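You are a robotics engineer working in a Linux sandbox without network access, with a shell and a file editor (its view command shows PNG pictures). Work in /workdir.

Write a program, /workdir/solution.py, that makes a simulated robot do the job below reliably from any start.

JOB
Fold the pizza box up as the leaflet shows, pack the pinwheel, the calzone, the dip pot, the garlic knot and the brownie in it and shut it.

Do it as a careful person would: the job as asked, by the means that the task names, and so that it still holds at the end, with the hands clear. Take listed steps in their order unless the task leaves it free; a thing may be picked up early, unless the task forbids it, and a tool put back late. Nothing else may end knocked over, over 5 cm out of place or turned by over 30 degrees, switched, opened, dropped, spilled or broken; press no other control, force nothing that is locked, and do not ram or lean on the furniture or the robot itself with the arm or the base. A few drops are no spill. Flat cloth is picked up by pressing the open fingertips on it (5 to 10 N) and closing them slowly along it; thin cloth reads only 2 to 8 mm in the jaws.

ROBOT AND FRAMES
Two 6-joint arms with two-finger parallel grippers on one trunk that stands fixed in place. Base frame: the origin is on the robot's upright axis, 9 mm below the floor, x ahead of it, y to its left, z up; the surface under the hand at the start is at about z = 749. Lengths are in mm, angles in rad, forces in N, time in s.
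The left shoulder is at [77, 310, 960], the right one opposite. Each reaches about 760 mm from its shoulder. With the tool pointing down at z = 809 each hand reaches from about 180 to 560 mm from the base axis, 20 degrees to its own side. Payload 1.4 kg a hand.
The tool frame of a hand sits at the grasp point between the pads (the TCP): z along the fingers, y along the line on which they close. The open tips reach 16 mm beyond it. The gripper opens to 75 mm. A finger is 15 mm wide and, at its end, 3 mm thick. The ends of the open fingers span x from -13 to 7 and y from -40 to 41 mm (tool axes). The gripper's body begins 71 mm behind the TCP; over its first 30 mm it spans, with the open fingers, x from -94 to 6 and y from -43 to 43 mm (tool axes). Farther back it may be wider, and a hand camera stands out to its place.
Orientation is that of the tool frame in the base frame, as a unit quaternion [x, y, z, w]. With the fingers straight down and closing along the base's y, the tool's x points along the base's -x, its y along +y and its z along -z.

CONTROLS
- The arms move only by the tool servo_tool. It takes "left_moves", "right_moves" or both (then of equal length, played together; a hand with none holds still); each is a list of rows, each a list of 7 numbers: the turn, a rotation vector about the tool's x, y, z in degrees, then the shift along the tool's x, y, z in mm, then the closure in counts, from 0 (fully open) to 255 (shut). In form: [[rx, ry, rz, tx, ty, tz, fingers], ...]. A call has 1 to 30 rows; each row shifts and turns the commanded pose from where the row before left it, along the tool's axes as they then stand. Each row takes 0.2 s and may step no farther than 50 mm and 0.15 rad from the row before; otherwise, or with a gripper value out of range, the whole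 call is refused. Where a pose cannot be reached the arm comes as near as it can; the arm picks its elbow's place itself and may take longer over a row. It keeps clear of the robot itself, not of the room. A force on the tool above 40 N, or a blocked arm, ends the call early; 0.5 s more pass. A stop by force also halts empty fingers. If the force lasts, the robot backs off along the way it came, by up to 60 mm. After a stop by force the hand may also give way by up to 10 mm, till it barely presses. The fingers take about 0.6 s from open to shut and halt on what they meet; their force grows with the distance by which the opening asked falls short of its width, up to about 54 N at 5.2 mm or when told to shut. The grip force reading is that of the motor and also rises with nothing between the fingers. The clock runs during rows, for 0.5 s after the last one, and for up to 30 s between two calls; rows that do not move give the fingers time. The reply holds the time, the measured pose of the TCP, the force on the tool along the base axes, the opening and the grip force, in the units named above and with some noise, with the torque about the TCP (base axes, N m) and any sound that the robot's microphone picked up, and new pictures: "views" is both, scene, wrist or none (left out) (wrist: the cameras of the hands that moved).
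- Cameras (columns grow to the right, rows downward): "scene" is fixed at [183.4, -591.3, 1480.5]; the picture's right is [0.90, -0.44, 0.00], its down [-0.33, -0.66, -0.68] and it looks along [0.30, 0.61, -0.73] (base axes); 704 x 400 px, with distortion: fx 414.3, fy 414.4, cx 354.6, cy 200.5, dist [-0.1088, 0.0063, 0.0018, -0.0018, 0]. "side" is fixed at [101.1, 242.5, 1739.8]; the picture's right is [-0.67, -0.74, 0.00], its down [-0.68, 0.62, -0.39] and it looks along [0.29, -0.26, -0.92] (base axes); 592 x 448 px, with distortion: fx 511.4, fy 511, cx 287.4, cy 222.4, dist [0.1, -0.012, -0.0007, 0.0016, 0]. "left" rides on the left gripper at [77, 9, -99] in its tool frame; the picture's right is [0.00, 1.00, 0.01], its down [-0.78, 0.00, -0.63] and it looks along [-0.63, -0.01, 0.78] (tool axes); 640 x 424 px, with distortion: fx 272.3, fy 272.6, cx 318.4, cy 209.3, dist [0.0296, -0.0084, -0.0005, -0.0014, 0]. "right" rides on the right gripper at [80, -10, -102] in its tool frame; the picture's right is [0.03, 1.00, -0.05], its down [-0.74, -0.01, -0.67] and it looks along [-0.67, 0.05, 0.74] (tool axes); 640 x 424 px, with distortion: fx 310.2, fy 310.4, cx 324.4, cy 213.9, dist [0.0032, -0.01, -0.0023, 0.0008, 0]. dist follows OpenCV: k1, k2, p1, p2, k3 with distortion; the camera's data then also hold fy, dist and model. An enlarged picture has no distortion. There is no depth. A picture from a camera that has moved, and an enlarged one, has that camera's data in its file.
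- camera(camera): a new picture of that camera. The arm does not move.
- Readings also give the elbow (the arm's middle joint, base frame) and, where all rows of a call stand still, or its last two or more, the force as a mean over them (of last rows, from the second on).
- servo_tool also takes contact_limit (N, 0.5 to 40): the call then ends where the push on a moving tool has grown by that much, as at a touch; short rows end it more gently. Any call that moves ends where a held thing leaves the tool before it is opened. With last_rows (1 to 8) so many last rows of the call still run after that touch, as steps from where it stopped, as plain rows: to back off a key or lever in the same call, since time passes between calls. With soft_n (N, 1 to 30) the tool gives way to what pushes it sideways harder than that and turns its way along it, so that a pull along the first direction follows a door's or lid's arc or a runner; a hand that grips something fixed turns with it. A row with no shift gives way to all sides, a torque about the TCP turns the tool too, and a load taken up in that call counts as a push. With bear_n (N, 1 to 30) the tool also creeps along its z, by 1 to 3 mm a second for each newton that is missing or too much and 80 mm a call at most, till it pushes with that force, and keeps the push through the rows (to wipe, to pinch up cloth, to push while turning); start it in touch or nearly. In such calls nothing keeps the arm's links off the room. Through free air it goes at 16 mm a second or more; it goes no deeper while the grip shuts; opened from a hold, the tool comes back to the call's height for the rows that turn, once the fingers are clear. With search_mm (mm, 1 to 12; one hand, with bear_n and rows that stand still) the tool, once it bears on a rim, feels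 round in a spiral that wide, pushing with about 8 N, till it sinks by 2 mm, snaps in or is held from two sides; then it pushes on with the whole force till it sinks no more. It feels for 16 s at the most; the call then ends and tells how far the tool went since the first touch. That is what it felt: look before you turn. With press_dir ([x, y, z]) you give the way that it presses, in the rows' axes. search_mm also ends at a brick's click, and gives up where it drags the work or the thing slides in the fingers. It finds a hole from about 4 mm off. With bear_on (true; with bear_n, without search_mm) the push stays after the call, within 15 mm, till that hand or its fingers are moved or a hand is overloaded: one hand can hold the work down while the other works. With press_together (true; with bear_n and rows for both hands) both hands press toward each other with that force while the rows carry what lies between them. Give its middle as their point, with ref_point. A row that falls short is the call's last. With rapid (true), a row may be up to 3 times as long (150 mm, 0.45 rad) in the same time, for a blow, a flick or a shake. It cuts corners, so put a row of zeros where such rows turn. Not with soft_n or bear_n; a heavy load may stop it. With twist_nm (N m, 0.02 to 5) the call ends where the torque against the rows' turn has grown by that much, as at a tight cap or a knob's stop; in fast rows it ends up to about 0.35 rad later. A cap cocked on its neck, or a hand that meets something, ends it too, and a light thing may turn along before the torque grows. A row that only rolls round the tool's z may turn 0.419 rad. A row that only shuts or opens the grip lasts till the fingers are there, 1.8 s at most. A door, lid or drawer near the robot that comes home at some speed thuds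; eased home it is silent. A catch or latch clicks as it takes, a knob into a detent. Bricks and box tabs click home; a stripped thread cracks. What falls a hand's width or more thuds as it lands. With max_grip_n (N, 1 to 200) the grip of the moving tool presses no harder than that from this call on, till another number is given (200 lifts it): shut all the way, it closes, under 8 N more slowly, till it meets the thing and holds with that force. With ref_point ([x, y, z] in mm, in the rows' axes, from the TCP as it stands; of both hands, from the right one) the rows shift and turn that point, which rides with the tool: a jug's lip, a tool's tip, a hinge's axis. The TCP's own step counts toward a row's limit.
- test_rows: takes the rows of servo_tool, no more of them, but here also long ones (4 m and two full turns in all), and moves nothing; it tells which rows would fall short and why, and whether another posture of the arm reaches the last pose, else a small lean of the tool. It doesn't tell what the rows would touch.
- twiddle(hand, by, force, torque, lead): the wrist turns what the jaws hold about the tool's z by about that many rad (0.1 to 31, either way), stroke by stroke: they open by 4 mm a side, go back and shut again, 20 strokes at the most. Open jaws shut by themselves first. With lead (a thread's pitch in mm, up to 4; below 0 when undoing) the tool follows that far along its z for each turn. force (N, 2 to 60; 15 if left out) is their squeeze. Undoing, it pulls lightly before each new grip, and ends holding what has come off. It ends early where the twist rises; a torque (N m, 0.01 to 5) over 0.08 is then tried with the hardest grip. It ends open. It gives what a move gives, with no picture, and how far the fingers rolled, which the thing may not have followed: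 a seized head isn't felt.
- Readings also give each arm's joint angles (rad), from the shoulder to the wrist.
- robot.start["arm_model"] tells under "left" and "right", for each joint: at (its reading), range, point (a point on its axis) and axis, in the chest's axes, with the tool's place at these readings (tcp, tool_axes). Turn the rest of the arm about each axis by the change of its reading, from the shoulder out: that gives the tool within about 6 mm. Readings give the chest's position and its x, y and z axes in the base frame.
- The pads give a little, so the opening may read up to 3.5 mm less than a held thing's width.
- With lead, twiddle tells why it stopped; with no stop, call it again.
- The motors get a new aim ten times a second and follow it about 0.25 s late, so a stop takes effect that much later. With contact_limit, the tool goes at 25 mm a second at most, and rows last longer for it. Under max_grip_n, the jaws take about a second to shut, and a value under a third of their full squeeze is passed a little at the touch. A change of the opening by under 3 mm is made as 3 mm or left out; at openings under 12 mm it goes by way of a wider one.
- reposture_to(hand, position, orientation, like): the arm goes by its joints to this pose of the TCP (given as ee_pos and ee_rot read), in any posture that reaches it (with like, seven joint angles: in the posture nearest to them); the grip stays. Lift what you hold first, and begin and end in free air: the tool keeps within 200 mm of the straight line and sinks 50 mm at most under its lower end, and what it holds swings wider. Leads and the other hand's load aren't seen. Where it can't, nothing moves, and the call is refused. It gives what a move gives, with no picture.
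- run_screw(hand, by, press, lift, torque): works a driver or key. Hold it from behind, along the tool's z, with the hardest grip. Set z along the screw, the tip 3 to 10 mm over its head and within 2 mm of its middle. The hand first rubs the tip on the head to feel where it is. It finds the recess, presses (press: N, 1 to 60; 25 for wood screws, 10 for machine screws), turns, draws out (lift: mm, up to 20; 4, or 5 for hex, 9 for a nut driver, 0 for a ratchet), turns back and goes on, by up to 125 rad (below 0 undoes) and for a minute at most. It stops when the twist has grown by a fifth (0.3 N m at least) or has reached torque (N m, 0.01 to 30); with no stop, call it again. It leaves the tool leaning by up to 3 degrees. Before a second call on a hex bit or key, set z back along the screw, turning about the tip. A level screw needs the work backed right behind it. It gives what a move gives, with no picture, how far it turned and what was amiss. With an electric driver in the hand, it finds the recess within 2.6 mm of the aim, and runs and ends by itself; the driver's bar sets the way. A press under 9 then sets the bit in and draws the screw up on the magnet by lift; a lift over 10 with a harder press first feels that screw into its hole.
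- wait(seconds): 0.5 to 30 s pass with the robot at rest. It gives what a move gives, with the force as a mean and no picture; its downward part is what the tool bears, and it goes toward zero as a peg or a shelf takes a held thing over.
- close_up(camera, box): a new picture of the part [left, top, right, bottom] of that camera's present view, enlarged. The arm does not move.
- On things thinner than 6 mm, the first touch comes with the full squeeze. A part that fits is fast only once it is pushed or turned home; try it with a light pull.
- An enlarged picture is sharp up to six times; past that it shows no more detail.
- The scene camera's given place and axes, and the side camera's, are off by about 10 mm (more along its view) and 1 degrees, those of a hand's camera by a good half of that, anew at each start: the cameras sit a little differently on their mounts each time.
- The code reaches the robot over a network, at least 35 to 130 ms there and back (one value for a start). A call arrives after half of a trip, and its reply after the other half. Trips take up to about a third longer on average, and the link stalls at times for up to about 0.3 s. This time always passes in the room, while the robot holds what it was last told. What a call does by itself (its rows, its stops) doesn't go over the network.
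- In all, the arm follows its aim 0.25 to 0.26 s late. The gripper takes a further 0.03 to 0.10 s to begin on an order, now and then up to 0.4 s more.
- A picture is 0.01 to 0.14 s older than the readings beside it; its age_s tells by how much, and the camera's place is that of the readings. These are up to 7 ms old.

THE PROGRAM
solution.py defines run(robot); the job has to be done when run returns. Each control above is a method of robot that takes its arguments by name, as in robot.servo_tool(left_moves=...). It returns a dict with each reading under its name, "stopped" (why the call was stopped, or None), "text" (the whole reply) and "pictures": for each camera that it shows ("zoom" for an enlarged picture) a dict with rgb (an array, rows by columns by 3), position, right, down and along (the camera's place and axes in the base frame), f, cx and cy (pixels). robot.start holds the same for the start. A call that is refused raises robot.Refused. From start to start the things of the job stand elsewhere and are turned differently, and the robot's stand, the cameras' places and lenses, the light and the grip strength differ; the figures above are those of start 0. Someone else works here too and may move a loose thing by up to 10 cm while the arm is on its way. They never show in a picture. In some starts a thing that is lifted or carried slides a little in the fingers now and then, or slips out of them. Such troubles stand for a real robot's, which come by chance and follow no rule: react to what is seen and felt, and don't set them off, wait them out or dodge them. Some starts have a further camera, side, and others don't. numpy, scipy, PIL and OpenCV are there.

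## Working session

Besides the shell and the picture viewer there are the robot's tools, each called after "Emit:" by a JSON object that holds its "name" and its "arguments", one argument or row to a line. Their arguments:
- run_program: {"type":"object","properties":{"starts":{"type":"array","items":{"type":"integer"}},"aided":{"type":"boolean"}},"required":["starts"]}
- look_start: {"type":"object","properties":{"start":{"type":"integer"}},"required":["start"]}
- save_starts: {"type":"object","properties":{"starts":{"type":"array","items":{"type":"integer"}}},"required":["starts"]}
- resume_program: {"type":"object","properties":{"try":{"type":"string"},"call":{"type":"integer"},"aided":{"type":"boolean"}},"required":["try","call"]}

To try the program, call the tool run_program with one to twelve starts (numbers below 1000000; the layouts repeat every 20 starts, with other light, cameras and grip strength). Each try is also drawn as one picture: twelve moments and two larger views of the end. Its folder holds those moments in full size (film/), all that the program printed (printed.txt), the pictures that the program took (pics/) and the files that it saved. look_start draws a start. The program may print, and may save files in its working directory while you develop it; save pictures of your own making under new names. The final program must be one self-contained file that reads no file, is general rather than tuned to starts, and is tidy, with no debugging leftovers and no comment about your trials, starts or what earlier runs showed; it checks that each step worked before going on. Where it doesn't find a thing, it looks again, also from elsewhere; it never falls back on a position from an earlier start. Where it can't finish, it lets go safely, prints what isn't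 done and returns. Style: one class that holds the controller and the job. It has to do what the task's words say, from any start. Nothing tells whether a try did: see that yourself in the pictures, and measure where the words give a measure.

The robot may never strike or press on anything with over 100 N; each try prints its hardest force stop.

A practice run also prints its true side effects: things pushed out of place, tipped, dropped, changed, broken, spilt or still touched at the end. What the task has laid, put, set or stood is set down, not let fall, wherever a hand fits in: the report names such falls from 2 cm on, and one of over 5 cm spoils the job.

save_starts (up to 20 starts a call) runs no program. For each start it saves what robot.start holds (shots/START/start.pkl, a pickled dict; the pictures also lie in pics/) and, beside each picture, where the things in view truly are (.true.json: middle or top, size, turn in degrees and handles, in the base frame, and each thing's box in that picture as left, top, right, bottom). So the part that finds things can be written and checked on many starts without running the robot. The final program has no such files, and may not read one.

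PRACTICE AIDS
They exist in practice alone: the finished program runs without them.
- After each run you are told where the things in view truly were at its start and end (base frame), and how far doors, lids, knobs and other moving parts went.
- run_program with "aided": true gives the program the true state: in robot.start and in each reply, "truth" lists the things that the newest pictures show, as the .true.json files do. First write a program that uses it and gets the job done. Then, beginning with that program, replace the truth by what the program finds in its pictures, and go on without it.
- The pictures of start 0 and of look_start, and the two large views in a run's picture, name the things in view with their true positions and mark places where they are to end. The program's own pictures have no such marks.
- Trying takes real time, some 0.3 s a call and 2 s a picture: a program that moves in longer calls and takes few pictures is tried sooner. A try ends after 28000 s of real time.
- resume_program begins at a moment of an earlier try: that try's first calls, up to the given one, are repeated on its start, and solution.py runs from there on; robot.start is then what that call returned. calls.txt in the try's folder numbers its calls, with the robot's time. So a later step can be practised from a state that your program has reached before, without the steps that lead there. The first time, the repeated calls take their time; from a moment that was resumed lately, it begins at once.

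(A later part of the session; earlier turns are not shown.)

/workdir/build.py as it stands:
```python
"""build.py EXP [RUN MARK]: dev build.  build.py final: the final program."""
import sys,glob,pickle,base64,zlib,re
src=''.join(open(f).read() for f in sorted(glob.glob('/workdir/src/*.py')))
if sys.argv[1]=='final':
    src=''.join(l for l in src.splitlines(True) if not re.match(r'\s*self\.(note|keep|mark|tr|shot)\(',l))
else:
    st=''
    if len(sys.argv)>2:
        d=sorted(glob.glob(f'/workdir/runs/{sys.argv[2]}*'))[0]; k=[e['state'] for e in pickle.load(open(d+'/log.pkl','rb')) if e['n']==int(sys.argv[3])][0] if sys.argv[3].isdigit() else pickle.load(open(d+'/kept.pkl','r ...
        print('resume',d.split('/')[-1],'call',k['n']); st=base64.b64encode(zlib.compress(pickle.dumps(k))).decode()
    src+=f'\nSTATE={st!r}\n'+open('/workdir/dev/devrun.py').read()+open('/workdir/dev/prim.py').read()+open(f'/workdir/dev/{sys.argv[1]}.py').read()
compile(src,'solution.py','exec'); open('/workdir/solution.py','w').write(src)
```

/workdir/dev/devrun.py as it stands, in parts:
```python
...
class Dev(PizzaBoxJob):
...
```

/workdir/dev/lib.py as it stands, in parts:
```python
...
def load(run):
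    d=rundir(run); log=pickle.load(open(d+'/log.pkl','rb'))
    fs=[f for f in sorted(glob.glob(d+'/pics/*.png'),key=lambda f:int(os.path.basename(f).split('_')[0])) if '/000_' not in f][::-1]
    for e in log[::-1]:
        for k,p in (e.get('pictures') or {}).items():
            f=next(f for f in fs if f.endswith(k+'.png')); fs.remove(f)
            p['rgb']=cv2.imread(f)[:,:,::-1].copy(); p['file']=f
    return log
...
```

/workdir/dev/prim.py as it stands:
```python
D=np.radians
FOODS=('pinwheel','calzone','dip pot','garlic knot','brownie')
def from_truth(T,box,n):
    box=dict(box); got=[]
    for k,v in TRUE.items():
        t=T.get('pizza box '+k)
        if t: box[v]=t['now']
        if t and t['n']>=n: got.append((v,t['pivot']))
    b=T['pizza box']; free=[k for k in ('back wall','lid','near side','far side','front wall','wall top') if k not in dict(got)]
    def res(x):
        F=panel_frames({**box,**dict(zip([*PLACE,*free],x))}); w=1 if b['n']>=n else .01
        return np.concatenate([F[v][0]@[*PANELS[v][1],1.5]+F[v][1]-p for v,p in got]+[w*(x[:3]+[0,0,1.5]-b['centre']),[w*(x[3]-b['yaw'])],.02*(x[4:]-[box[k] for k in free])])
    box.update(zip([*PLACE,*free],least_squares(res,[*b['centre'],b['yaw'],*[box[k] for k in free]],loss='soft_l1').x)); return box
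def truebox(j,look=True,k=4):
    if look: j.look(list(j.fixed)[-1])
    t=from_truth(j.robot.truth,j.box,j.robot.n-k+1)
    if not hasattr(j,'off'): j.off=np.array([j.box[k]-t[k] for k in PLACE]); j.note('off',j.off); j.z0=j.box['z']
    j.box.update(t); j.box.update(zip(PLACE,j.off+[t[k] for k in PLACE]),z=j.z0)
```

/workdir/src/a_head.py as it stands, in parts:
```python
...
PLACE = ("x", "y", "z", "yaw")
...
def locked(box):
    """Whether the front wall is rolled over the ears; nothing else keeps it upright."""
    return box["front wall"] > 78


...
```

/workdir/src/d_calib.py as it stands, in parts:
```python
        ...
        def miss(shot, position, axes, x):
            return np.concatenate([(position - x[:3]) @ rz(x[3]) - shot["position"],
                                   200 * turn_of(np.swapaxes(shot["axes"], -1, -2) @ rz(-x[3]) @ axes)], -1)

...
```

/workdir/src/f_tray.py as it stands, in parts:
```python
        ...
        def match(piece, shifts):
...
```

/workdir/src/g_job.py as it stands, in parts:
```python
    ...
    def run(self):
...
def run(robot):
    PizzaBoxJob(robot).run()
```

```bash
cd /workdir && cat > dev/w5.py <<'E'
exec(open('/workdir/dev/lib.py').read())
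for d in sorted(glob.glob('runs/07[345]_*')):
    try: log=pickle.load(open(d+'/log.pkl','rb'))
    except Exception: continue
    L=open(d+'/notes.txt').read().split('\n'); out=[]
    for i,l in enumerate(L):
        m=re.match(r'\[(\d+) \d+s\] move \[(.*?)\] by \[(.*?)\] (\S+)',l)
        if m and 'margins' in L[i-1]:
            n=int(m[1]); a=np.fromstring(m[2],sep=' '); b=np.fromstring(m[3],sep=' ')
            nx=next((k for k in L[i+1:] if 'margins' in k or 'TROUBLE' in k),None)
            if not nx or 'TROUBLE' in nx: continue
            n2=int(nx[1:].split()[0])
            if n2==n: continue
            st=next((e['state'] for e in log if e['n']>n2 and e.get('state')),None)
            if not st: continue
            got=np.array([st['box'][k] for k in PLACE]); miss=got-a-b
            out.append('%s%s(y%d d%d,%d:%d %d %.1f)'%('+' if out and last==n else ' ','L' if locked(st['box']) else 'S' if max(st['box']['far side'],st['box']['near side'])<70 else 'W',got[1],np.linalg.norm(b[:2]),b[3],miss[0],miss[1],miss[3])); last=n2
    print(d[5:],''.join(out))
E
python3 dev/w5.py
```

```text
073_start40  W(y-114 d21,-3:0 0 0.5) W(y-111 d18,-6:-1 1 0.4) L(y-242 d108,7:2 1 0.4) L(y-209 d49,13:4 0 0.1) L(y-138 d75,-33:-1 -2 -0.6) L(y-133 d19,-3:2 0 -0.7)
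073_start41  W(y-176 d47,4:1 1 0.1) W(y-154 d25,-3:1 1 -0.2) L(y-172 d18,1:-1 -1 -0.2) L(y-306 d137,2:3 -2 0.4) L(y-268 d68,19:0 0 -0.3) L(y-216 d53,-36:-3 0 0.0) L(y-166 d10,5:1 0 -0.5)
073_start42  W(y115 d82,-10:0 -2 0.1) W(y111 d29,1:1 -4 0.5) W(y105 d8,-2:0 -2 0.4) L(y-48 d160,5:-3 0 -0.1) L(y-122 d74,1:0 2 0.4) L(y-116 d4,-6:0 0 -0.1) L(y-112 d15,-4:3 0 -0.2)
073_start43  W(y-253 d204,0:0 2 0.1) W(y-227 d25,0:0 2 -0.2) W(y-223 d24,3:1 0 -0.3) W(y-221 d18,-8:-2 2 0.2) W(y-191 d27,-3:0 2 -0.2) W(y-187 d11,3:0 0 -0.4) L(y-183 d13,0:-1 0 0.1) L(y-388 d204,1:1 0 -0.1) L(y-382 d10,6:-1 1 -0.0) L(y-254 d135,17:3 1 -0.2) L(y-199 d56,-30:1 -1 -0.0) L(y-169 d16,-11:2 -1 -0.6)
073_start44  W(y-116 d57,-4:1 4 -0.0) L(y-295 d153,11:1 0 0.1) L(y-268 d45,16:2 1 0.1) L(y-230 d39,-31:0 -1 -0.4) L(y-217 d30,-2:2 0 -0.5)
073_start46  W(y-169 d159,3:1 -1 -0.6) W(y-171 d35,-2:3 1 -0.9) L(y-162 d18,0:0 0 -0.7) L(y-205 d87,15:0 2 -0.5) L(y-185 d47,-21:2 0 -0.3) L(y-155 d8,7:1 0 -0.6)
073_start50  W(y-111 d28,-4:0 5 -0.6) W(y-110 d14,6:7 -1 -0.5) L(y-189 d90,9:7 2 0.2) L(y-181 d7,-1:9 10 0.0)+L(y-179 d10,0:0 2 0.2) L(y-175 d22,6:6 2 0.0) L(y-160 d18,-15:6 -2 -0.2)
073_start52  W(y123 d131,-27:-1 -4 0.2) W(y109 d10,5:-1 -2 0.3) W(y106 d8,4:-1 -1 0.4) W(y100 d9,7:0 -2 0.3) W(y117 d16,1:-1 -3 0.0) L(y-128 d252,5:1 0 0.2) L(y-236 d109,1:2 0 -0.3) L(y-101 d151,5:2 1 -0.2)
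073_start53  L(y-159 d91,18:0 2 0.5) L(y-148 d25,7:2 0 0.1) L(y-117 d27,-28:-4 1 -0.0) L(y-121 d9,-4:1 0 -0.1)
073_start57  W(y-117 d68,-8:2 3 -0.2) L(y-217 d103,17:4 1 -0.2) L(y-190 d49,13:2 0 -0.6) L(y-159 d32,-27:1 1 -0.4) L(y-119 d7,-8:0 1 0.0)
073_start59  S(y-167 d23,-5:17 1 3.9)+S(y-170 d16,-4:12 0 3.9) S(y-175 d14,-3:10 1 3.1) W(y-262 d121,15:2 2 -0.3) W(y-206 d57,-1:0 0 -0.2) W(y-201 d4,-4:0 1 -0.3) W(y-154 d47,0:1 0 -0.4) W(y-161 d21,1:1 1 -0.4) L(y-208 d52,-10:0 0 -0.2) L(y-197 d16,-8:0 0 -0.3)
074_start40 
074_start41 
074_start44 
074_start50 
075_start40  W(y-111 d21,-2:0 0 0.8) W(y-111 d23,-5:1 3 0.4) L(y-131 d5,4:0 -1 -0.2) L(y-125 d6,-6:-2 1 0.2)
075_start45  W(y-126 d125,8:0 0 -0.1) W(y-130 d25,-2:0 2 0.0) L(y-171 d33,-3:0 0 -0.4) L(y-273 d113,10:6 1 0.4) L(y-244 d38,15:1 2 0.2) L(y-190 d58,-31:0 0 -0.2)
075_start47  W(y-83 d28,-2:0 -3 0.6) L(y-239 d159,14:2 2 0.4) L(y-208 d48,13:4 0 -0.2) L(y-155 d62,-33:2 -2 -0.1)
075_start48  W(y-188 d45,11:-18 -18 -9.1) S(y-193 d55,7:-5 0 -4.6) W(y-156 d40,-4:0 1 0.1) L(y-319 d146,3:3 0 0.3) L(y-265 d70,19:0 0 0.0) L(y-194 d73,-31:1 0 -0.1)
075_start49  W(y-7 d111,10:2 1 -0.4) W(y-10 d25,0:-3 -1 -0.2) L(y-127 d119,11:-1 0 0.0) L(y-337 d209,1:2 0 -0.2) L(y-338 d10,1:0 1 0.1) L(y-264 d81,-23:3 -1 -0.6)
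075_start51  W(y-125 d20,1:-1 3 0.2) W(y-114 d26,9:0 1 -0.3) L(y-128 d5,4:3 0 -0.1) L(y-315 d187,8:1 1 0.5) L(y-260 d64,-21:0 0 0.0) L(y-227 d41,-16:-1 0 0.1)
075_start54  W(y99 d220,-15:-1 -1 0.1) W(y113 d11,-4:0 -1 0.5) L(y-71 d180,12:0 0 0.4) L(y-398 d326,-3:3 1 0.2) L(y-391 d10,3:1 0 -0.1) L(y-281 d123,16:2 0 -0.0) L(y-215 d66,-30:1 -1 -0.1)
075_start55  W(y96 d127,17:3 -1 -0.1) W(y107 d21,-2:-1 -1 0.3) L(y-116 d244,6:-2 0 0.1) L(y-389 d275,5:5 0 0.1) L(y-386 d2,3:0 1 0.1) L(y-277 d115,15:0 1 -0.8) L(y-231 d54,-31:0 0 -0.2)
075_start56  W(y50 d93,-20:6 -6 0.3) L(y-17 d63,14:1 0 -0.1) L(y-277 d267,2:0 1 0.1) L(y-244 d50,18:1 2 -0.3) L(y-193 d53,-35:0 0 -0.1)
075_start58  S(y-68 d45,-10:5 32 8.2) W(y-70 d21,-4:-1 -2 0.8) L(y-203 d122,10:1 2 0.0) L(y-187 d21,5:-1 1 0.0) L(y-151 d36,-24:1 -2 -0.6) L(y-133 d13,4:0 0 -0.1)
075_start72  S(y-23 d49,-6:4 -10 2.0) W(y130 d188,-20:-1 -5 -0.3) W(y117 d8,5:0 -1 0.0) W(y115 d10,4:2 -4 0.2) W(y105 d15,8:0 -4 -0.0) W(y108 d11,2:7 -10 -0.1) W(y114 d23,-5:0 2 -0.3) L(y-162 d278,6:-2 0 0.1) L(y-269 d104,3:1 0 -0.0) L(y-274 d13,8:-1 2 0.1) L(y-167 d112,-16:-1 -3 0.0) L(y-92 d138,6:0 -1 0.3)
075_start73  W(y65 d25,3:0 -1 0.5) W(y63 d12,-2:-1 -2 0.2) W(y60 d11,-2:0 0 0.6) L(y-15 d87,12:0 0 0.1) L(y-174 d162,0:1 -1 -0.2) L(y-157 d33,14:1 0 0.2) L(y-114 d46,-32:-2 0 -0.2) L(y-99 d34,-4:0 0 -0.5)
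```

```bash
cd /workdir && cat > dev/x12.py <<'E'
def experiment(j):
    arrange = j.arrange
    def once(*a):
        try: return arrange(*a)
        except Trouble as t:
            if 'no room' in str(t):
                j.robot.rooms = j.robot.__dict__.get('rooms', 0) + 1
                if j.robot.rooms > 1: raise KeyboardInterrupt
            raise
    Dev.arrange = lambda s, *a: once(*a)
    try: j.run()
    except KeyboardInterrupt: print('stopped: no room')
E
python3 build.py x12
```

```text
(no output)
```

Emit:
{"name": "run_program", "arguments": {
  "starts": [63,74,75,76,77,78,79,83]
}}

```text
start 63: the program ran to its end; ended at 2070 s after 1690 calls; force stops 0; side effects: none; picture: runs/078_start63/film.png
truly, at the start (base frame, mm): pizza box middle [312.0, -59.0, 732.0], turned 7.0 degrees; pinwheel middle [555.0, -39.0, 744.0], turned 19.0 degrees; pizza box inside top [312.0, -58.0, 734.0], turned 7.0 degrees; calzone middle [555.0, 29.0, 746.0], turned 27.0 degrees; dip pot middle [585.0, 98.0, 745.0], turned -81.0 degrees; garlic knot middle [532.0, -184.0, 747.0], turned 153.0 degrees; brownie middle [556.0, -121.0, 745.0], turned 123.0 degrees; pizza box back wall middle [296.0, 67.0, 732.0], turned to -0.0 degrees (shut 90.0, open 0.0); pizza box right back ear middle [417.0, 82.0, 732.0], turned to 0.0 degrees (shut 90.0, open 0.0); pizza box lid middle [280.0, 188.0, 732.0], turned to 0.0 degrees (shut 90.0, open 0.0); pizza box right lid wing middle [391.0, 206.0, 732.0], turned to 0.0 degrees (shut 90.0, open 0.0); pizza box left back ear middle [175.0, 50.0, 732.0], turned to 0.0 degrees (shut 90.0, open 0.0); pizza box front wall middle [329.0, -186.0, 732.0], turned to -0.0 degrees (shut 90.0, open 0.0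); pizza box right side middle [434.0, -44.0, 732.0], turned to 0.0 degrees (shut 90.0, open 0.0); pizza box wall top middle [333.0, -214.0, 732.0], turned to -0.0 degrees (shut 90.0, open 0.0); pizza box left lid wing middle [168.0, 177.0, 732.0], turned to 0.0 degrees (shut 90.0, open 0.0)
truly, at the end (base frame, mm): pizza box middle [336.0, -209.0, 732.0], turned -7.0 degrees; pinwheel middle [396.0, -158.0, 743.0], turned -2.0 degrees; pizza box inside top [336.0, -207.0, 734.0], turned -7.0 degrees; calzone middle [299.0, -151.0, 745.0], turned 34.0 degrees; dip pot middle [283.0, -247.0, 744.0], turned -112.0 degrees; garlic knot middle [379.0, -269.0, 746.0], turned -17.0 degrees; brownie middle [343.0, -203.0, 744.0], turned 84.0 degrees; pizza box wall top middle [325.0, -307.0, 783.0], turned to 89.9 degrees (shut 90.0, open 0.0); pizza box front wall middle [324.0, -310.0, 758.0], turned to 89.5 degrees (shut 90.0, open 0.0); pizza box right front ear middle [392.0, -314.0, 758.0], turned to 89.6 degrees (shut 90.0, open 0.0); pizza box inner wall middle [325.0, -303.0, 758.0], turned to 90.4 degrees (shut 90.0, open 0.0); pizza box lid flap middle [326.0, -299.0, 756.0], turned to 84.5 degrees (shut 90.0, open 0.0); pizza box left front ear middle [258.0, -299.0, 758.0], turned to 89.6 degrees (shut 90.0, open 0.0); pizza box lid middle [337.0, -202.0, 780.0], turned to 94.1 degrees (shut 90.0, open 0.0); pizza box right side middle [432.0, -220.0, 758.0], turned to 89.6 degrees (shut 90.0, open 0.0); pizza box right lid wing middle [428.0, -215.0, 760.0], turned to 89.2 degrees (shut 90.0, open 0.0)
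truly, parts that move: pizza box back wall turns from 90 (shut) to 0 (open) degrees: -0 at the start, -1.3 to 90.5 on the way, 87.9 at the end; pizza box right back ear turns from 90 (shut) to 0 (open) degrees: 0 at the start, -19.7 to 159.5 on the way, 89.5 at the end; pizza box lid turns from 90 (shut) to 0 (open) degrees: 0 at the start, -15.4 to 94.1 on the way, 94.1 at the end; pizza box right lid wing turns from 90 (shut) to 0 (open) degrees: 0 at the start, 0 to 153.2 on the way, 89.2 at the end; pizza box left back ear turns from 90 (shut) to 0 (open) degrees: 0 at the start, -31.9 to 158 on the way, 89.7 at the end; pizza box front wall turns from 90 (shut) to 0 (open) degrees: -0 at the start, -0 to 90.6 on the way, 89.5 at the end; pizza box right side turns from 90 (shut) to 0 (open) degrees: 0 at the start, 0 to 143.2 on the way, 89.6 at the end; pizza box wall top turns from 90 (shut) to 0 (open) degrees: -0 at the start, -0.1 to 98.3 on the way, 89.9 at the end
The box is folded, packed and shut.

start 74: the program ran to its end; ended at 2024 s after 1819 calls; force stops 0; side effects: none; picture: runs/078_start74/film.png
truly, at the start (base frame, mm): pizza box middle [294.0, -97.0, 735.0], turned 11.0 degrees; pinwheel middle [560.0, 109.0, 748.0], turned 129.0 degrees; pizza box inside top [294.0, -96.0, 737.0], turned 11.0 degrees; calzone middle [557.0, 18.0, 750.0], turned -113.0 degrees; dip pot middle [568.0, -55.0, 748.0], turned 19.0 degrees; garlic knot middle [525.0, -136.0, 751.0], turned 51.0 degrees; brownie middle [540.0, -224.0, 750.0], turned 77.0 degrees; pizza box inner wall middle [329.0, -279.0, 735.0], turned to 0.0 degrees (shut 90.0, open 0.0); pizza box wall top middle [323.0, -251.0, 735.0], turned to -0.0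 degrees (shut 90.0, open 0.0); pizza box front wall middle [318.0, -222.0, 735.0], turned to -0.0 degrees (shut 90.0, open 0.0); pizza box back wall middle [270.0, 28.0, 735.0], turned to -0.0 degrees (shut 90.0, open 0.0); pizza box right front ear middle [438.0, -200.0, 735.0], turned to -0.0 degrees (shut 90.0, open 0.0); pizza box right back ear middle [390.0, 50.0, 735.0], turned to 0.0 degrees (shut 90.0, open 0.0); pizza box right lid wing middle [357.0, 172.0, 735.0], turned to 0.0 degrees (shut 90.0, open 0.0); pizza box lid middle [247.0, 148.0, 735.0], turned to -0.0 degrees (shut 90.0, open 0.0); pizza box left front ear middle [198.0, -245.0, 735.0], turned to -0.0 degrees (shut 90.0, open 0.0)
truly, at the end (base frame, mm): pizza box middle [343.0, -160.0, 735.0], turned -4.0 degrees; pinwheel middle [293.0, -102.0, 747.0], turned 172.0 degrees; pizza box inside top [343.0, -159.0, 737.0], turned -4.0 degrees; calzone middle [395.0, -205.0, 749.0], turned -120.0 degrees; dip pot middle [392.0, -105.0, 747.0], turned 69.0 degrees; garlic knot middle [283.0, -209.0, 750.0], turned 176.0 degrees; brownie middle [337.0, -172.0, 749.0], turned -93.0 degrees; pizza box wall top middle [337.0, -259.0, 787.0], turned to 85.7 degrees (shut 90.0, open 0.0); pizza box left front ear middle [270.0, -255.0, 761.0], turned to 89.6 degrees (shut 90.0, open 0.0); pizza box front wall middle [337.0, -262.0, 761.0], turned to 89.5 degrees (shut 90.0, open 0.0); pizza box inner wall middle [337.0, -255.0, 762.0], turned to 94.8 degrees (shut 90.0, open 0.0); pizza box lid flap middle [338.0, -251.0, 761.0], turned to 84.8 degrees (shut 90.0, open 0.0); pizza box right front ear middle [404.0, -263.0, 761.0], turned to 89.6 degrees (shut 90.0, open 0.0); stand mixer beater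 middle [488.0, -844.0, 1067.0], turned to 0.0 degrees (shut 0.0, open 180.0); pizza box left side middle [247.0, -154.0, 761.0], turned to 90.2 degrees (shut 90.0, open 0.0); pizza box left lid wing middle [252.0, -151.0, 764.0], turned to 90.2 degrees (shut 90.0, open 0.0)
truly, parts that move: pizza box inner wall turns from 90 (shut) to 0 (open) degrees: 0 at the start, 0 to 111.5 on the way, 94.8 at the end; pizza box wall top turns from 90 (shut) to 0 (open) degrees: -0 at the start, -0 to 98.6 on the way, 85.7 at the end; pizza box front wall turns from 90 (shut) to 0 (open) degrees: -0 at the start, -0.1 to 90.6 on the way, 89.5 at the end; pizza box back wall turns from 90 (shut) to 0 (open) degrees: -0 at the start, -1.2 to 90.4 on the way, 87.6 at the end; pizza box right front ear turns from 90 (shut) to 0 (open) degrees: -0 at the start, -16.8 to 153.6 on the way, 89.6 at the end; pizza box right back ear turns from 90 (shut) to 0 (open) degrees: 0 at the start, -16.8 to 155.3 on the way, 89.6 at the end; pizza box right lid wing turns from 90 (shut) to 0 (open) degrees: 0 at the start, -2.6 to 153.8 on the way, 89 at the end; pizza box lid turns from 90 (shut) to 0 (open) degrees: -0 at the start, -1.9 to 93.6 on the way, 93.6 at the end
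The box is folded, packed and shut.

start 75: the program ran to its end; ended at 2252 s after 1935 calls; force stops 0; side effects: none; picture: runs/078_start75/film.png
truly, at the start (base frame, mm): pizza box middle [303.0, -4.0, 740.0], turned -21.0 degrees; pinwheel middle [545.0, -19.0, 752.0], turned 53.0 degrees; pizza box inside top [304.0, -2.0, 742.0], turned -21.0 degrees; calzone middle [557.0, 51.0, 755.0], turned -141.0 degrees; dip pot middle [584.0, 169.0, 754.0], turned 148.0 degrees; garlic knot middle [546.0, -86.0, 755.0], turned 139.0 degrees; brownie middle [505.0, -160.0, 753.0], turned -36.0 degrees; pizza box right front ear middle [370.0, -167.0, 740.0], turned to -0.0 degrees (shut 90.0, open 0.0); pizza box back wall middle [350.0, 115.0, 740.0], turned to -0.0 degrees (shut 90.0, open 0.0); pizza box left back ear middle [236.0, 159.0, 740.0], turned to 0.0 degrees (shut 90.0, open 0.0); pizza box front wall middle [257.0, -122.0, 740.0], turned to -0.0 degrees (shut 90.0, open 0.0); pizza box wall top middle [246.0, -149.0, 740.0], turned to -0.0 degrees (shut 90.0, open 0.0); pizza box inner wall middle [236.0, -175.0, 740.0], turned to 0.0 degrees (shut 90.0, open 0.0); pizza box right side middle [417.0, -48.0, 740.0], turned to 0.0 degrees (shut 90.0, open 0.0); pizza box lid middle [394.0, 228.0, 740.0], turned to 0.0 degrees (shut 90.0, open 0.0); pizza box right back ear middle [463.0, 70.0, 740.0], turned to 0.0 degrees (shut 90.0, open 0.0)
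truly, at the end (base frame, mm): pizza box middle [344.0, -156.0, 740.0], turned 2.0 degrees; pinwheel middle [295.0, -100.0, 751.0], turned -32.0 degrees; pizza box inside top [344.0, -154.0, 742.0], turned 2.0 degrees; calzone middle [395.0, -193.0, 754.0], turned -102.0 degrees; dip pot middle [389.0, -97.0, 753.0], turned 73.0 degrees; garlic knot middle [296.0, -216.0, 754.0], turned -81.0 degrees; brownie middle [341.0, -162.0, 752.0], turned 122.0 degrees; pizza box wall top middle [347.0, -254.0, 792.0], turned to 85.0 degrees (shut 90.0, open 0.0); pizza box front wall middle [347.0, -257.0, 766.0], turned to 89.5 degrees (shut 90.0, open 0.0); pizza box inner wall middle [347.0, -250.0, 767.0], turned to 94.2 degrees (shut 90.0, open 0.0); pizza box lid flap middle [347.0, -246.0, 763.0], turned to 85.5 degrees (shut 90.0, open 0.0); island left top drawer middle [295.0, -825.0, 760.0], slid to 0.0 (shut 0.0, open 472.0); pizza box right front ear middle [414.0, -252.0, 766.0], turned to 89.6 degrees (shut 90.0, open 0.0); pizza box left side middle [248.0, -158.0, 766.0], turned to 90.5 degrees (shut 90.0, open 0.0); pizza box left lid wing middle [252.0, -154.0, 768.0], turned to 90.0 degrees (shut 90.0, open 0.0); stand mixer middle [481.0, -848.0, 1044.0], turned -103.0 degrees
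truly, parts that move: pizza box right front ear turns from 90 (shut) to 0 (open) degrees: -0 at the start, -58.2 to 156.3 on the way, 89.6 at the end; pizza box back wall turns from 90 (shut) to 0 (open) degrees: -0 at the start, -2 to 90.3 on the way, 87.6 at the end; pizza box left back ear turns from 90 (shut) to 0 (open) degrees: 0 at the start, -28.5 to 161.6 on the way, 89.5 at the end; pizza box front wall turns from 90 (shut) to 0 (open) degrees: -0 at the start, -0 to 90.6 on the way, 89.5 at the end; pizza box wall top turns from 90 (shut) to 0 (open) degrees: -0 at the start, -0 to 97.5 on the way, 85 at the end; pizza box inner wall turns from 90 (shut) to 0 (open) degrees: 0 at the start, 0 to 111.4 on the way, 94.2 at the end; pizza box right side turns from 90 (shut) to 0 (open) degrees: 0 at the start, 0 to 154.8 on the way, 90.2 at the end; pizza box lid turns from 90 (shut) to 0 (open) degrees: 0 at the start, -10.9 to 94.3 on the way, 94.3 at the end
The box is folded, packed and shut.

start 76: the program ran to its end; ended at 1950 s after 1654 calls; force stops 0; side effects: none; picture: runs/078_start76/film.png
truly, at the start (base frame, mm): pizza box middle [371.0, -33.0, 734.0], turned 22.0 degrees; pinwheel middle [579.0, -18.0, 746.0], turned -40.0 degrees; pizza box inside top [370.0, -31.0, 736.0], turned 22.0 degrees; calzone middle [598.0, -105.0, 748.0], turned 167.0 degrees; dip pot middle [597.0, -187.0, 748.0], turned 141.0 degrees; garlic knot middle [563.0, 47.0, 749.0], turned 42.0 degrees; brownie middle [553.0, 109.0, 748.0], turned 108.0 degrees; pizza box left front ear middle [305.0, -196.0, 734.0], turned to -0.0 degrees (shut 90.0, open 0.0); pizza box wall top middle [429.0, -178.0, 734.0], turned to -0.0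 degrees (shut 90.0, open 0.0); pizza box front wall middle [418.0, -151.0, 734.0], turned to -0.0 degrees (shut 90.0, open 0.0); pizza box inner wall middle [440.0, -204.0, 734.0], turned to 0.0 degrees (shut 90.0, open 0.0); pizza box back wall middle [324.0, 86.0, 734.0], turned to -0.0 degrees (shut 90.0, open 0.0); pizza box left back ear middle [211.0, 40.0, 734.0], turned to 0.0 degrees (shut 90.0, open 0.0); pizza box left side middle [258.0, -78.0, 734.0], turned to 0.0 degrees (shut 90.0, open 0.0); pizza box lid middle [278.0, 199.0, 734.0], turned to 0.0 degrees (shut 90.0, open 0.0); pizza box left lid wing middle [173.0, 160.0, 734.0], turned to 0.0 degrees (shut 90.0, open 0.0)
truly, at the end (base frame, mm): pizza box middle [374.0, -137.0, 734.0], turned 9.0 degrees; pinwheel middle [435.0, -179.0, 746.0], turned -127.0 degrees; pizza box inside top [374.0, -135.0, 736.0], turned 9.0 degrees; calzone middle [336.0, -190.0, 747.0], turned 162.0 degrees; dip pot middle [317.0, -89.0, 747.0], turned 122.0 degrees; garlic knot middle [420.0, -74.0, 748.0], turned 90.0 degrees; brownie middle [378.0, -122.0, 747.0], turned 55.0 degrees; pizza box left front ear middle [324.0, -245.0, 760.0], turned to 89.6 degrees (shut 90.0, open 0.0); pizza box wall top middle [391.0, -234.0, 785.0], turned to 89.8 degrees (shut 90.0, open 0.0); pizza box front wall middle [391.0, -238.0, 760.0], turned to 89.4 degrees (shut 90.0, open 0.0); pizza box inner wall middle [390.0, -231.0, 760.0], turned to 89.5 degrees (shut 90.0, open 0.0); pizza box lid flap middle [389.0, -226.0, 758.0], turned to 85.4 degrees (shut 90.0, open 0.0); pizza box left side middle [279.0, -153.0, 760.0], turned to 90.0 degrees (shut 90.0, open 0.0); pizza box left lid wing middle [283.0, -148.0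, 762.0], turned to 89.5 degrees (shut 90.0, open 0.0); pizza box right front ear middle [457.0, -223.0, 760.0], turned to 89.6 degrees (shut 90.0, open 0.0)
truly, parts that move: pizza box left front ear turns from 90 (shut) to 0 (open) degrees: -0 at the start, -69 to 153.2 on the way, 89.6 at the end; pizza box wall top turns from 90 (shut) to 0 (open) degrees: -0 at the start, -0 to 98.4 on the way, 89.8 at the end; pizza box front wall turns from 90 (shut) to 0 (open) degrees: -0 at the start, -0 to 90.5 on the way, 89.4 at the end; pizza box inner wall turns from 90 (shut) to 0 (open) degrees: 0 at the start, 0 to 106.1 on the way, 89.5 at the end; pizza box back wall turns from 90 (shut) to 0 (open) degrees: -0 at the start, -1 to 89.9 on the way, 87.6 at the end; pizza box left back ear turns from 90 (shut) to 0 (open) degrees: 0 at the start, -68.9 to 154 on the way, 89.5 at the end; pizza box left side turns from 90 (shut) to 0 (open) degrees: 0 at the start, 0 to 158.3 on the way, 90 at the end; pizza box lid turns from 90 (shut) to 0 (open) degrees: 0 at the start, -1.5 to 94.3 on the way, 94.2 at the end
The box is folded, packed and shut.

start 77: the program ran to its end; ended at 1816 s after 1672 calls; force stops 3, the hardest at 40 N; side effects: none; picture: runs/078_start77/film.png
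truly, at the start (base frame, mm): pizza box middle [318.0, -88.0, 743.0], turned 9.0 degrees; pinwheel middle [575.0, 180.0, 755.0], turned -11.0 degrees; pizza box inside top [318.0, -87.0, 744.0], turned 9.0 degrees; calzone middle [586.0, 101.0, 757.0], turned -172.0 degrees; dip pot middle [591.0, 16.0, 756.0], turned -133.0 degrees; garlic knot middle [577.0, -58.0, 757.0], turned 151.0 degrees; brownie middle [587.0, -131.0, 757.0], turned 176.0 degrees; pizza box right lid wing middle [388.0, 179.0, 743.0], turned to 0.0 degrees (shut 90.0, open 0.0); pizza box lid middle [278.0, 158.0, 743.0], turned to 0.0 degrees (shut 90.0, open 0.0); pizza box right back ear middle [418.0, 56.0, 743.0], turned to 0.0 degrees (shut 90.0, open 0.0); pizza box back wall middle [298.0, 37.0, 743.0], turned to -0.0 degrees (shut 90.0, open 0.0); pizza box lid flap middle [259.0, 274.0, 743.0], turned to 0.0 degrees (shut 90.0, open 0.0); pizza box front wall middle [338.0, -214.0, 743.0], turned to -0.0 degrees (shut 90.0, open 0.0); pizza box left side middle [197.0, -108.0, 743.0], turned to 0.0 degrees (shut 90.0, open 0.0); pizza box wall top middle [343.0, -243.0, 743.0], turned to -0.0 degrees (shut 90.0, open 0.0); pizza box right side middle [439.0, -69.0, 743.0], turned to 0.0 degrees (shut 90.0, open 0.0)
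truly, at the end (base frame, mm): pizza box middle [362.0, -123.0, 743.0], turned 9.0 degrees; pinwheel middle [406.0, -67.0, 754.0], turned 51.0 degrees; pizza box inside top [361.0, -121.0, 744.0], turned 9.0 degrees; calzone middle [319.0, -176.0, 756.0], turned 164.0 degrees; dip pot middle [420.0, -157.0, 755.0], turned 139.0 degrees; garlic knot middle [297.0, -69.0, 756.0], turned -148.0 degrees; brownie middle [351.0, -121.0, 756.0], turned -126.0 degrees; dinner fork middle [415.0, -697.0, 714.0], turned 6.0 degrees; pizza box left front ear middle [311.0, -231.0, 768.0], turned to 89.6 degrees (shut 90.0, open 0.0); pizza box wall top middle [377.0, -220.0, 794.0], turned to 88.8 degrees (shut 90.0, open 0.0); pizza box front wall middle [378.0, -223.0, 769.0], turned to 89.5 degrees (shut 90.0, open 0.0); dinner fork middle [420.0, -751.0, 714.0], turned 5.0 degrees; pizza box inner wall middle [377.0, -216.0, 769.0], turned to 91.1 degrees (shut 90.0, open 0.0); pizza box lid flap middle [376.0, -212.0, 770.0], turned to 85.7 degrees (shut 90.0, open 0.0)
truly, parts that move: pizza box right lid wing turns from 90 (shut) to 0 (open) degrees: 0 at the start, 0 to 154.9 on the way, 89.6 at the end; pizza box lid turns from 90 (shut) to 0 (open) degrees: 0 at the start, -2.4 to 93.3 on the way, 93.3 at the end; pizza box right back ear turns from 90 (shut) to 0 (open) degrees: 0 at the start, -24 to 153.5 on the way, 89.4 at the end; pizza box back wall turns from 90 (shut) to 0 (open) degrees: -0 at the start, -0.7 to 90.3 on the way, 87.6 at the end; pizza box lid flap turns from 90 (shut) to 0 (open) degrees: 0 at the start, -18.6 to 120.5 on the way, 85.7 at the end; pizza box front wall turns from 90 (shut) to 0 (open) degrees: -0 at the start, -0.3 to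 90.5 on the way, 89.5 at the end; pizza box left side turns from 90 (shut) to 0 (open) degrees: 0 at the start, 0 to 147.5 on the way, 90.3 at the end; pizza box wall top turns from 90 (shut) to 0 (open) degrees: -0 at the start, -0 to 98.4 on the way, 88.8 at the end
The box is folded, packed and shut.

start 78: the program ran to its end; ended at 1957 s after 1859 calls; force stops 0; side effects: none; picture: runs/078_start78/film.png
truly, at the start (base frame, mm): pizza box middle [383.0, -59.0, 747.0], turned 12.0 degrees; pinwheel middle [586.0, -40.0, 760.0], turned 178.0 degrees; pizza box inside top [382.0, -58.0, 749.0], turned 12.0 degrees; calzone middle [582.0, 59.0, 760.0], turned -97.0 degrees; dip pot middle [580.0, 137.0, 760.0], turned -97.0 degrees; garlic knot middle [595.0, -198.0, 762.0], turned -100.0 degrees; brownie middle [593.0, -118.0, 760.0], turned 112.0 degrees; pizza box wall top middle [414.0, -212.0, 747.0], turned to -0.0 degrees (shut 90.0, open 0.0); pizza box front wall middle [408.0, -184.0, 747.0], turned to -0.0 degrees (shut 90.0, open 0.0); pizza box inner wall middle [420.0, -240.0, 747.0], turned to 0.0 degrees (shut 90.0, open 0.0); pizza box lid middle [332.0, 185.0, 747.0], turned to 0.0 degrees (shut 90.0, open 0.0); pizza box back wall middle [357.0, 65.0, 747.0], turned to -0.0 degrees (shut 90.0, open 0.0); pizza box left front ear middle [289.0, -209.0, 747.0], turned to -0.0 degrees (shut 90.0, open 0.0); pizza box left lid wing middle [222.0, 166.0, 747.0], turned to 0.0 degrees (shut 90.0, open 0.0); pizza box left back ear middle [238.0, 40.0, 747.0], turned to 0.0 degrees (shut 90.0, open 0.0); pizza box right lid wing middle [442.0, 211.0, 747.0], turned to 0.0 degrees (shut 90.0, open 0.0)
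truly, at the end (base frame, mm): pizza box middle [384.0, -132.0, 747.0], turned 3.0 degrees; pinwheel middle [328.0, -81.0, 759.0], turned -32.0 degrees; pizza box inside top [384.0, -131.0, 749.0], turned 3.0 degrees; calzone middle [433.0, -168.0, 760.0], turned 121.0 degrees; dip pot middle [422.0, -71.0, 759.0], turned -104.0 degrees; garlic knot middle [320.0, -181.0, 761.0], turned -60.0 degrees; brownie middle [369.0, -137.0, 759.0], turned 78.0 degrees; pizza box left front ear middle [323.0, -235.0, 773.0], turned to 89.6 degrees (shut 90.0, open 0.0); pizza box wall top middle [390.0, -231.0, 799.0], turned to 83.9 degrees (shut 90.0, open 0.0); pizza box front wall middle [390.0, -234.0, 773.0], turned to 89.5 degrees (shut 90.0, open 0.0); pizza box inner wall middle [390.0, -227.0, 774.0], turned to 95.3 degrees (shut 90.0, open 0.0); pizza box lid flap middle [390.0, -222.0, 771.0], turned to 85.5 degrees (shut 90.0, open 0.0); pizza box right front ear middle [457.0, -227.0, 773.0], turned to 89.6 degrees (shut 90.0, open 0.0); pizza box left side middle [288.0, -138.0, 773.0], turned to 89.9 degrees (shut 90.0, open 0.0)
truly, parts that move: pizza box wall top turns from 90 (shut) to 0 (open) degrees: -0 at the start, -0.1 to 98.4 on the way, 83.9 at the end; pizza box front wall turns from 90 (shut) to 0 (open) degrees: -0 at the start, -0.2 to 90.6 on the way, 89.5 at the end; pizza box inner wall turns from 90 (shut) to 0 (open) degrees: 0 at the start, 0 to 111 on the way, 95.3 at the end; pizza box lid turns from 90 (shut) to 0 (open) degrees: 0 at the start, -2 to 94.3 on the way, 94.3 at the end; pizza box back wall turns from 90 (shut) to 0 (open) degrees: -0 at the start, -0.9 to 90.5 on the way, 87.6 at the end; pizza box left front ear turns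 from 90 (shut) to 0 (open) degrees: -0 at the start, -30.5 to 163.7 on the way, 89.6 at the end; pizza box left lid wing turns from 90 (shut) to 0 (open) degrees: 0 at the start, -1 to 154.2 on the way, 89.7 at the end; pizza box left back ear turns from 90 (shut) to 0 (open) degrees: 0 at the start, -30.4 to 153.4 on the way, 89.5 at the end
The box is folded, packed and shut.

start 79: the program ran to its end; ended at 2212 s after 1977 calls; force stops 2, the hardest at 40 N; side effects: none; picture: runs/078_start79/film.png
truly, at the start (base frame, mm): pizza box middle [330.0, -159.0, 748.0], turned 6.0 degrees; pinwheel middle [543.0, -196.0, 761.0], turned 123.0 degrees; pizza box inside top [330.0, -157.0, 750.0], turned 6.0 degrees; calzone middle [538.0, 80.0, 762.0], turned -42.0 degrees; dip pot middle [509.0, -31.0, 762.0], turned -71.0 degrees; garlic knot middle [511.0, -106.0, 762.0], turned -92.0 degrees; brownie middle [510.0, 176.0, 763.0], turned 97.0 degrees; pizza box front wall middle [343.0, -285.0, 748.0], turned to -0.0 degrees (shut 90.0, open 0.0); pizza box wall top middle [346.0, -314.0, 748.0], turned to -0.0 degrees (shut 90.0, open 0.0); pizza box right side middle [452.0, -147.0, 748.0], turned to 0.0 degrees (shut 90.0, open 0.0); pizza box left side middle [209.0, -171.0, 748.0], turned to 0.0 degrees (shut 90.0, open 0.0); pizza box right front ear middle [464.0, -274.0, 748.0], turned to -0.0 degrees (shut 90.0, open 0.0); pizza box inner wall middle [348.0, -342.0, 748.0], turned to 0.0 degrees (shut 90.0, open 0.0); pizza box left front ear middle [221.0, -298.0, 748.0], turned to -0.0 degrees (shut 90.0, open 0.0); pizza box back wall middle [318.0, -32.0, 748.0], turned to -0.0 degrees (shut 90.0, open 0.0); pizza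 box right back ear middle [439.0, -21.0, 748.0], turned to 0.0 degrees (shut 90.0, open 0.0)
truly, at the end (base frame, mm): pizza box middle [356.0, -159.0, 748.0], turned 3.0 degrees; pinwheel middle [307.0, -209.0, 760.0], turned -94.0 degrees; pizza box inside top [356.0, -157.0, 750.0], turned 3.0 degrees; calzone middle [405.0, -104.0, 761.0], turned -43.0 degrees; dip pot middle [308.0, -108.0, 761.0], turned -89.0 degrees; garlic knot middle [409.0, -209.0, 762.0], turned 99.0 degrees; brownie middle [359.0, -152.0, 762.0], turned 123.0 degrees; pizza box left front ear middle [294.0, -261.0, 774.0], turned to 89.6 degrees (shut 90.0, open 0.0); pizza box wall top middle [361.0, -258.0, 800.0], turned to 86.4 degrees (shut 90.0, open 0.0); pizza box front wall middle [362.0, -261.0, 774.0], turned to 89.5 degrees (shut 90.0, open 0.0); pizza box inner wall middle [361.0, -254.0, 775.0], turned to 92.8 degrees (shut 90.0, open 0.0); pizza box lid flap middle [361.0, -249.0, 774.0], turned to 86.2 degrees (shut 90.0, open 0.0); pizza box right front ear middle [429.0, -254.0, 774.0], turned to 89.6 degrees (shut 90.0, open 0.0); pizza box left side middle [260.0, -164.0, 774.0], turned to 90.2 degrees (shut 90.0, open 0.0); pizza box left lid wing middle [264.0, -160.0, 777.0], turned to 90.0 degrees (shut 90.0, open 0.0); pizza box lid middle [356.0, -152.0, 797.0], turned to 93.6 degrees (shut 90.0, open 0.0)
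truly, parts that move: pizza box front wall turns from 90 (shut) to 0 (open) degrees: -0 at the start, -0.2 to 90.5 on the way, 89.5 at the end; pizza box wall top turns from 90 (shut) to 0 (open) degrees: -0 at the start, -0.1 to 98.4 on the way, 86.4 at the end; pizza box right side turns from 90 (shut) to 0 (open) degrees: 0 at the start, 0 to 148 on the way, 89.9 at the end; pizza box left side turns from 90 (shut) to 0 (open) degrees: 0 at the start, 0 to 146 on the way, 90.2 at the end; pizza box right front ear turns from 90 (shut) to 0 (open) degrees: -0 at the start, -33.4 to 152.8 on the way, 89.6 at the end; pizza box inner wall turns from 90 (shut) to 0 (open) degrees: 0 at the start, -0.1 to 110 on the way, 92.8 at the end; pizza box left front ear turns from 90 (shut) to 0 (open) degrees: -0 at the start, -27.4 to 152.6 on the way, 89.6 at the end; pizza box back wall turns from 90 (shut) to 0 (open) degrees: -0 at the start, -0.9 to 90.5 on the way, 87.6 at the end
The box is folded, packed and shut.

start 83: the program ran to its end; ended at 2012 s after 1758 calls; force stops 0; side effects: none; picture: runs/078_start83/film.png
truly, at the start (base frame, mm): pizza box middle [312.0, -59.0, 732.0], turned 7.0 degrees; pinwheel middle [555.0, -39.0, 744.0], turned 19.0 degrees; pizza box inside top [312.0, -58.0, 734.0], turned 7.0 degrees; calzone middle [555.0, 29.0, 746.0], turned 27.0 degrees; dip pot middle [585.0, 98.0, 745.0], turned -81.0 degrees; garlic knot middle [532.0, -184.0, 747.0], turned 153.0 degrees; brownie middle [556.0, -121.0, 745.0], turned 123.0 degrees; pizza box wall top middle [333.0, -214.0, 732.0], turned to -0.0 degrees (shut 90.0, open 0.0); pizza box front wall middle [329.0, -186.0, 732.0], turned to -0.0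 degrees (shut 90.0, open 0.0); pizza box inner wall middle [336.0, -242.0, 732.0], turned to 0.0 degrees (shut 90.0, open 0.0); pizza box left front ear middle [208.0, -202.0, 732.0], turned to -0.0 degrees (shut 90.0, open 0.0); pizza box right front ear middle [450.0, -170.0, 732.0], turned to -0.0 degrees (shut 90.0, open 0.0); pizza box back wall middle [296.0, 67.0, 732.0], turned to -0.0 degrees (shut 90.0, open 0.0); pizza box left side middle [191.0, -75.0, 732.0], turned to 0.0 degrees (shut 90.0, open 0.0); pizza box right side middle [434.0, -44.0, 732.0], turned to 0.0 degrees (shut 90.0, open 0.0); pizza box left back ear middle [175.0, 50.0, 732.0], turned to 0.0 degrees (shut 90.0, open 0.0)
truly, at the end (base frame, mm): pizza box middle [325.0, -210.0, 732.0], turned -8.0 degrees; pinwheel middle [382.0, -162.0, 743.0], turned 1.0 degrees; pizza box inside top [325.0, -209.0, 734.0], turned -8.0 degrees; calzone middle [285.0, -150.0, 745.0], turned 28.0 degrees; dip pot middle [365.0, -266.0, 744.0], turned 159.0 degrees; garlic knot middle [260.0, -258.0, 746.0], turned -78.0 degrees; brownie middle [301.0, -207.0, 744.0], turned 173.0 degrees; pizza box wall top middle [311.0, -308.0, 783.0], turned to 93.0 degrees (shut 90.0, open 0.0); pizza box left front ear middle [245.0, -299.0, 757.0], turned to 89.6 degrees (shut 90.0, open 0.0); pizza box front wall middle [311.0, -311.0, 758.0], turned to 89.5 degrees (shut 90.0, open 0.0); pizza box inner wall middle [312.0, -305.0, 758.0], turned to 87.4 degrees (shut 90.0, open 0.0); pizza box lid flap middle [313.0, -300.0, 756.0], turned to 84.1 degrees (shut 90.0, open 0.0); pizza box right front ear middle [378.0, -317.0, 758.0], turned to 89.6 degrees (shut 90.0, open 0.0); pizza box lid middle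 [326.0, -203.0, 780.0], turned to 94.2 degrees (shut 90.0, open 0.0); pizza box left side middle [230.0, -197.0, 758.0], turned to 90.9 degrees (shut 90.0, open 0.0); pizza box left lid wing middle [234.0, -193.0, 760.0], turned to 88.7 degrees (shut 90.0, open 0.0)
truly, parts that move: pizza box wall top turns from 90 (shut) to 0 (open) degrees: -0 at the start, -0.1 to 98.3 on the way, 93 at the end; pizza box front wall turns from 90 (shut) to 0 (open) degrees: -0 at the start, -0.2 to 90.6 on the way, 89.5 at the end; pizza box inner wall turns from 90 (shut) to 0 (open) degrees: 0 at the start, -0.1 to 109.6 on the way, 87.4 at the end; pizza box left front ear turns from 90 (shut) to 0 (open) degrees: -0 at the start, -58.9 to 165.1 on the way, 89.6 at the end; pizza box right front ear turns from 90 (shut) to 0 (open) degrees: -0 at the start, -52.8 to 162.6 on the way, 89.6 at the end; pizza box back wall turns from 90 (shut) to 0 (open) degrees: -0 at the start, -1.5 to 90.5 on the way, 87.6 at the end; pizza box left side turns from 90 (shut) to 0 (open) degrees: 0 at the start, 0 to 154.5 on the way, 90.9 at the end; pizza box right side turns from 90 (shut) to 0 (open) degrees: 0 at the start, 0 to 153 on the way, 90.1 at the end
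The box is folded, packed and shut.
```

```bash
cd /workdir; grep -a "tray" runs/078_start63/notes.txt; grep -a "first near wing" -A150 runs/078_start63/notes.txt | grep -av "insist\| L \| R \|confirm\|fits" | cut -c1-200 | head -30; for s in 63 74 75 76 77 78 79 83; do echo "== $s"; grep -a "TROUBLE\|AGAIN\|FAILED\|unclear" runs/078_start$s/notes.txt | cut -c1-130; done
```

```text
[98 152s] tray [562.8 -39.7 732.7] -6.00 [ 47.5 206.5  30. ] leaflet 26.0
[818 937s] first near wing -1.00 157
[818 937s] margins [-141.6, -20.6, -30.7, -127.2]
[818 937s] move [371.1 -78.4 732.7   9.3] by [  28.9 -317.9    0.    -2.4] 15.3 [54.6]
[851 987s] seen X=402 Y=-395
[851 987s] margins [-8.61, -18.8, -35.9, 11.3]
[890 1038s] seen nw=44 X=407
[890 1038s] AGAIN near wing 44.5 157
[890 1038s] margins [25, 25, -35.9]
[927 1089s] seen nw=90
[927 1089s] first far wing 4.00 157
[927 1089s] margins [-35.9, -35.9, -41.8, 25]
[964 1139s] seen fw=48 Y=-400
[964 1139s] AGAIN far wing 47.5 157
[964 1139s] margins [-35.9, -35.9, -35.9]
[964 1139s] move [ 410.3 -399.6  732.7    6.9] by [-8.4 12.3  0.   6.7] 21.6 [49.8]
[999 1194s] seen flap=-4 Y=-387
[999 1194s] margins [20.6, -35.9, -35.9]
[1036 1244s] seen fw=88
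[1036 1244s] first flap -6.00 118
[1036 1244s] margins [-128.2, -125.1, -122.0, -68.4]
[1036 1244s] move [ 406.6 -390.3  732.7   12.8] by [-46.8 130.    0.   15.7] 21.2 [50.5]
[1069 1295s] seen flap=-9 X=361 Y=-259 YAW=28
[1069 1295s] margins [-139.6, -140.8, -142.7, 21.0]
[1106 1343s] seen lid=1 flap=34 X=367
[1106 1343s] AGAIN flap 34.0 118
[1106 1343s] margins [-138.7, -139.5, -141.0]
[1106 1343s] move [ 366.8 -258.3  732.7   26.9] by [-10.7  33.8   0.  -32.1] 20.6 [72.6]
[1137 1386s] seen X=356 Y=-224 YAW=-5
[1137 1386s] margins [-95.7, -27.7, 18.8]
[1174 1433s] seen flap=71
== 63
[890 1038s] AGAIN near wing 44.5 157
[964 1139s] AGAIN far wing 47.5 157
[1106 1343s] AGAIN flap 34.0 118
== 74
[202 255s] TROUBLE the arm would meet the robot's body
[1004 1054s] AGAIN near wing 44.0 157
[1078 1152s] AGAIN far wing 43.0 157
[1183 1291s] AGAIN flap 36.5 118
[1532 1698s] TROUBLE the garlic knot has slipped from the fingers
== 75
[865 911s]   unclear [far front ear, near front ear, front wall, wall top, inner wall]
[873 920s]   unclear [far front ear, near front ear, front wall, wall top, inner wall]
[881 937s]   unclear [far front ear, near front ear, front wall, wall top]
[1129 1236s] AGAIN near wing 45.5 157
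[1207 1348s] AGAIN far wing 46.0 157
[1349 1553s] AGAIN flap 38.0 118
== 76
[145 222s] AGAIN far side 20.0 4.80
[380 508s] AGAIN near side 81.5 154.8
[934 1085s] AGAIN near wing 43.5 157
[1080 1290s] AGAIN flap 42.5 128.0
== 77
[131 190s] TROUBLE stopped in row 10 (right hand): the force on the tool passed its limit at 40 N (the readings are from after the
[149 207s] AGAIN far side 12.0 10.0
[303 390s] TROUBLE stopped in row 6 (right hand): the force on the tool passed its limit at 40 N (the readings are from after the 
[321 405s] AGAIN near side 10.0 10.0
[336 430s] TROUBLE stopped in row 7 (left hand): the force on the tool passed its limit at 40 N (the readings are from after the s
[925 986s] AGAIN near wing 42.5 157
[1071 1177s] AGAIN flap 22.5 118
== 78
[875 884s]   unclear [far front ear, near front ear]
[1097 1114s] AGAIN near wing 42.0 157
[1202 1244s] AGAIN flap 44.0 128.0
[1385 1463s] TROUBLE the calzone has been moved
== 79
[224 330s] TROUBLE stopped in row 5 (left hand): the force on the tool passed its limit at 40 N (the readings are from after the s
[244 348s] AGAIN far side 7.00 10.0
[261 376s] TROUBLE stopped in row 7 (left hand): the force on the tool passed its limit at 40 N (the readings are from after the s
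[281 395s] AGAIN far side 8.00 20.0
[455 596s] AGAIN near side 8.00 10.0
[1262 1408s] AGAIN near wing 47.0 157
[1402 1580s] AGAIN flap 44.0 128.0
== 83
[1035 1118s] AGAIN far wing 46.0 157
[1105 1210s]   unclear [far wing]
[1113 1218s]   unclear [far wing]
[1121 1230s]   unclear [far wing]
```

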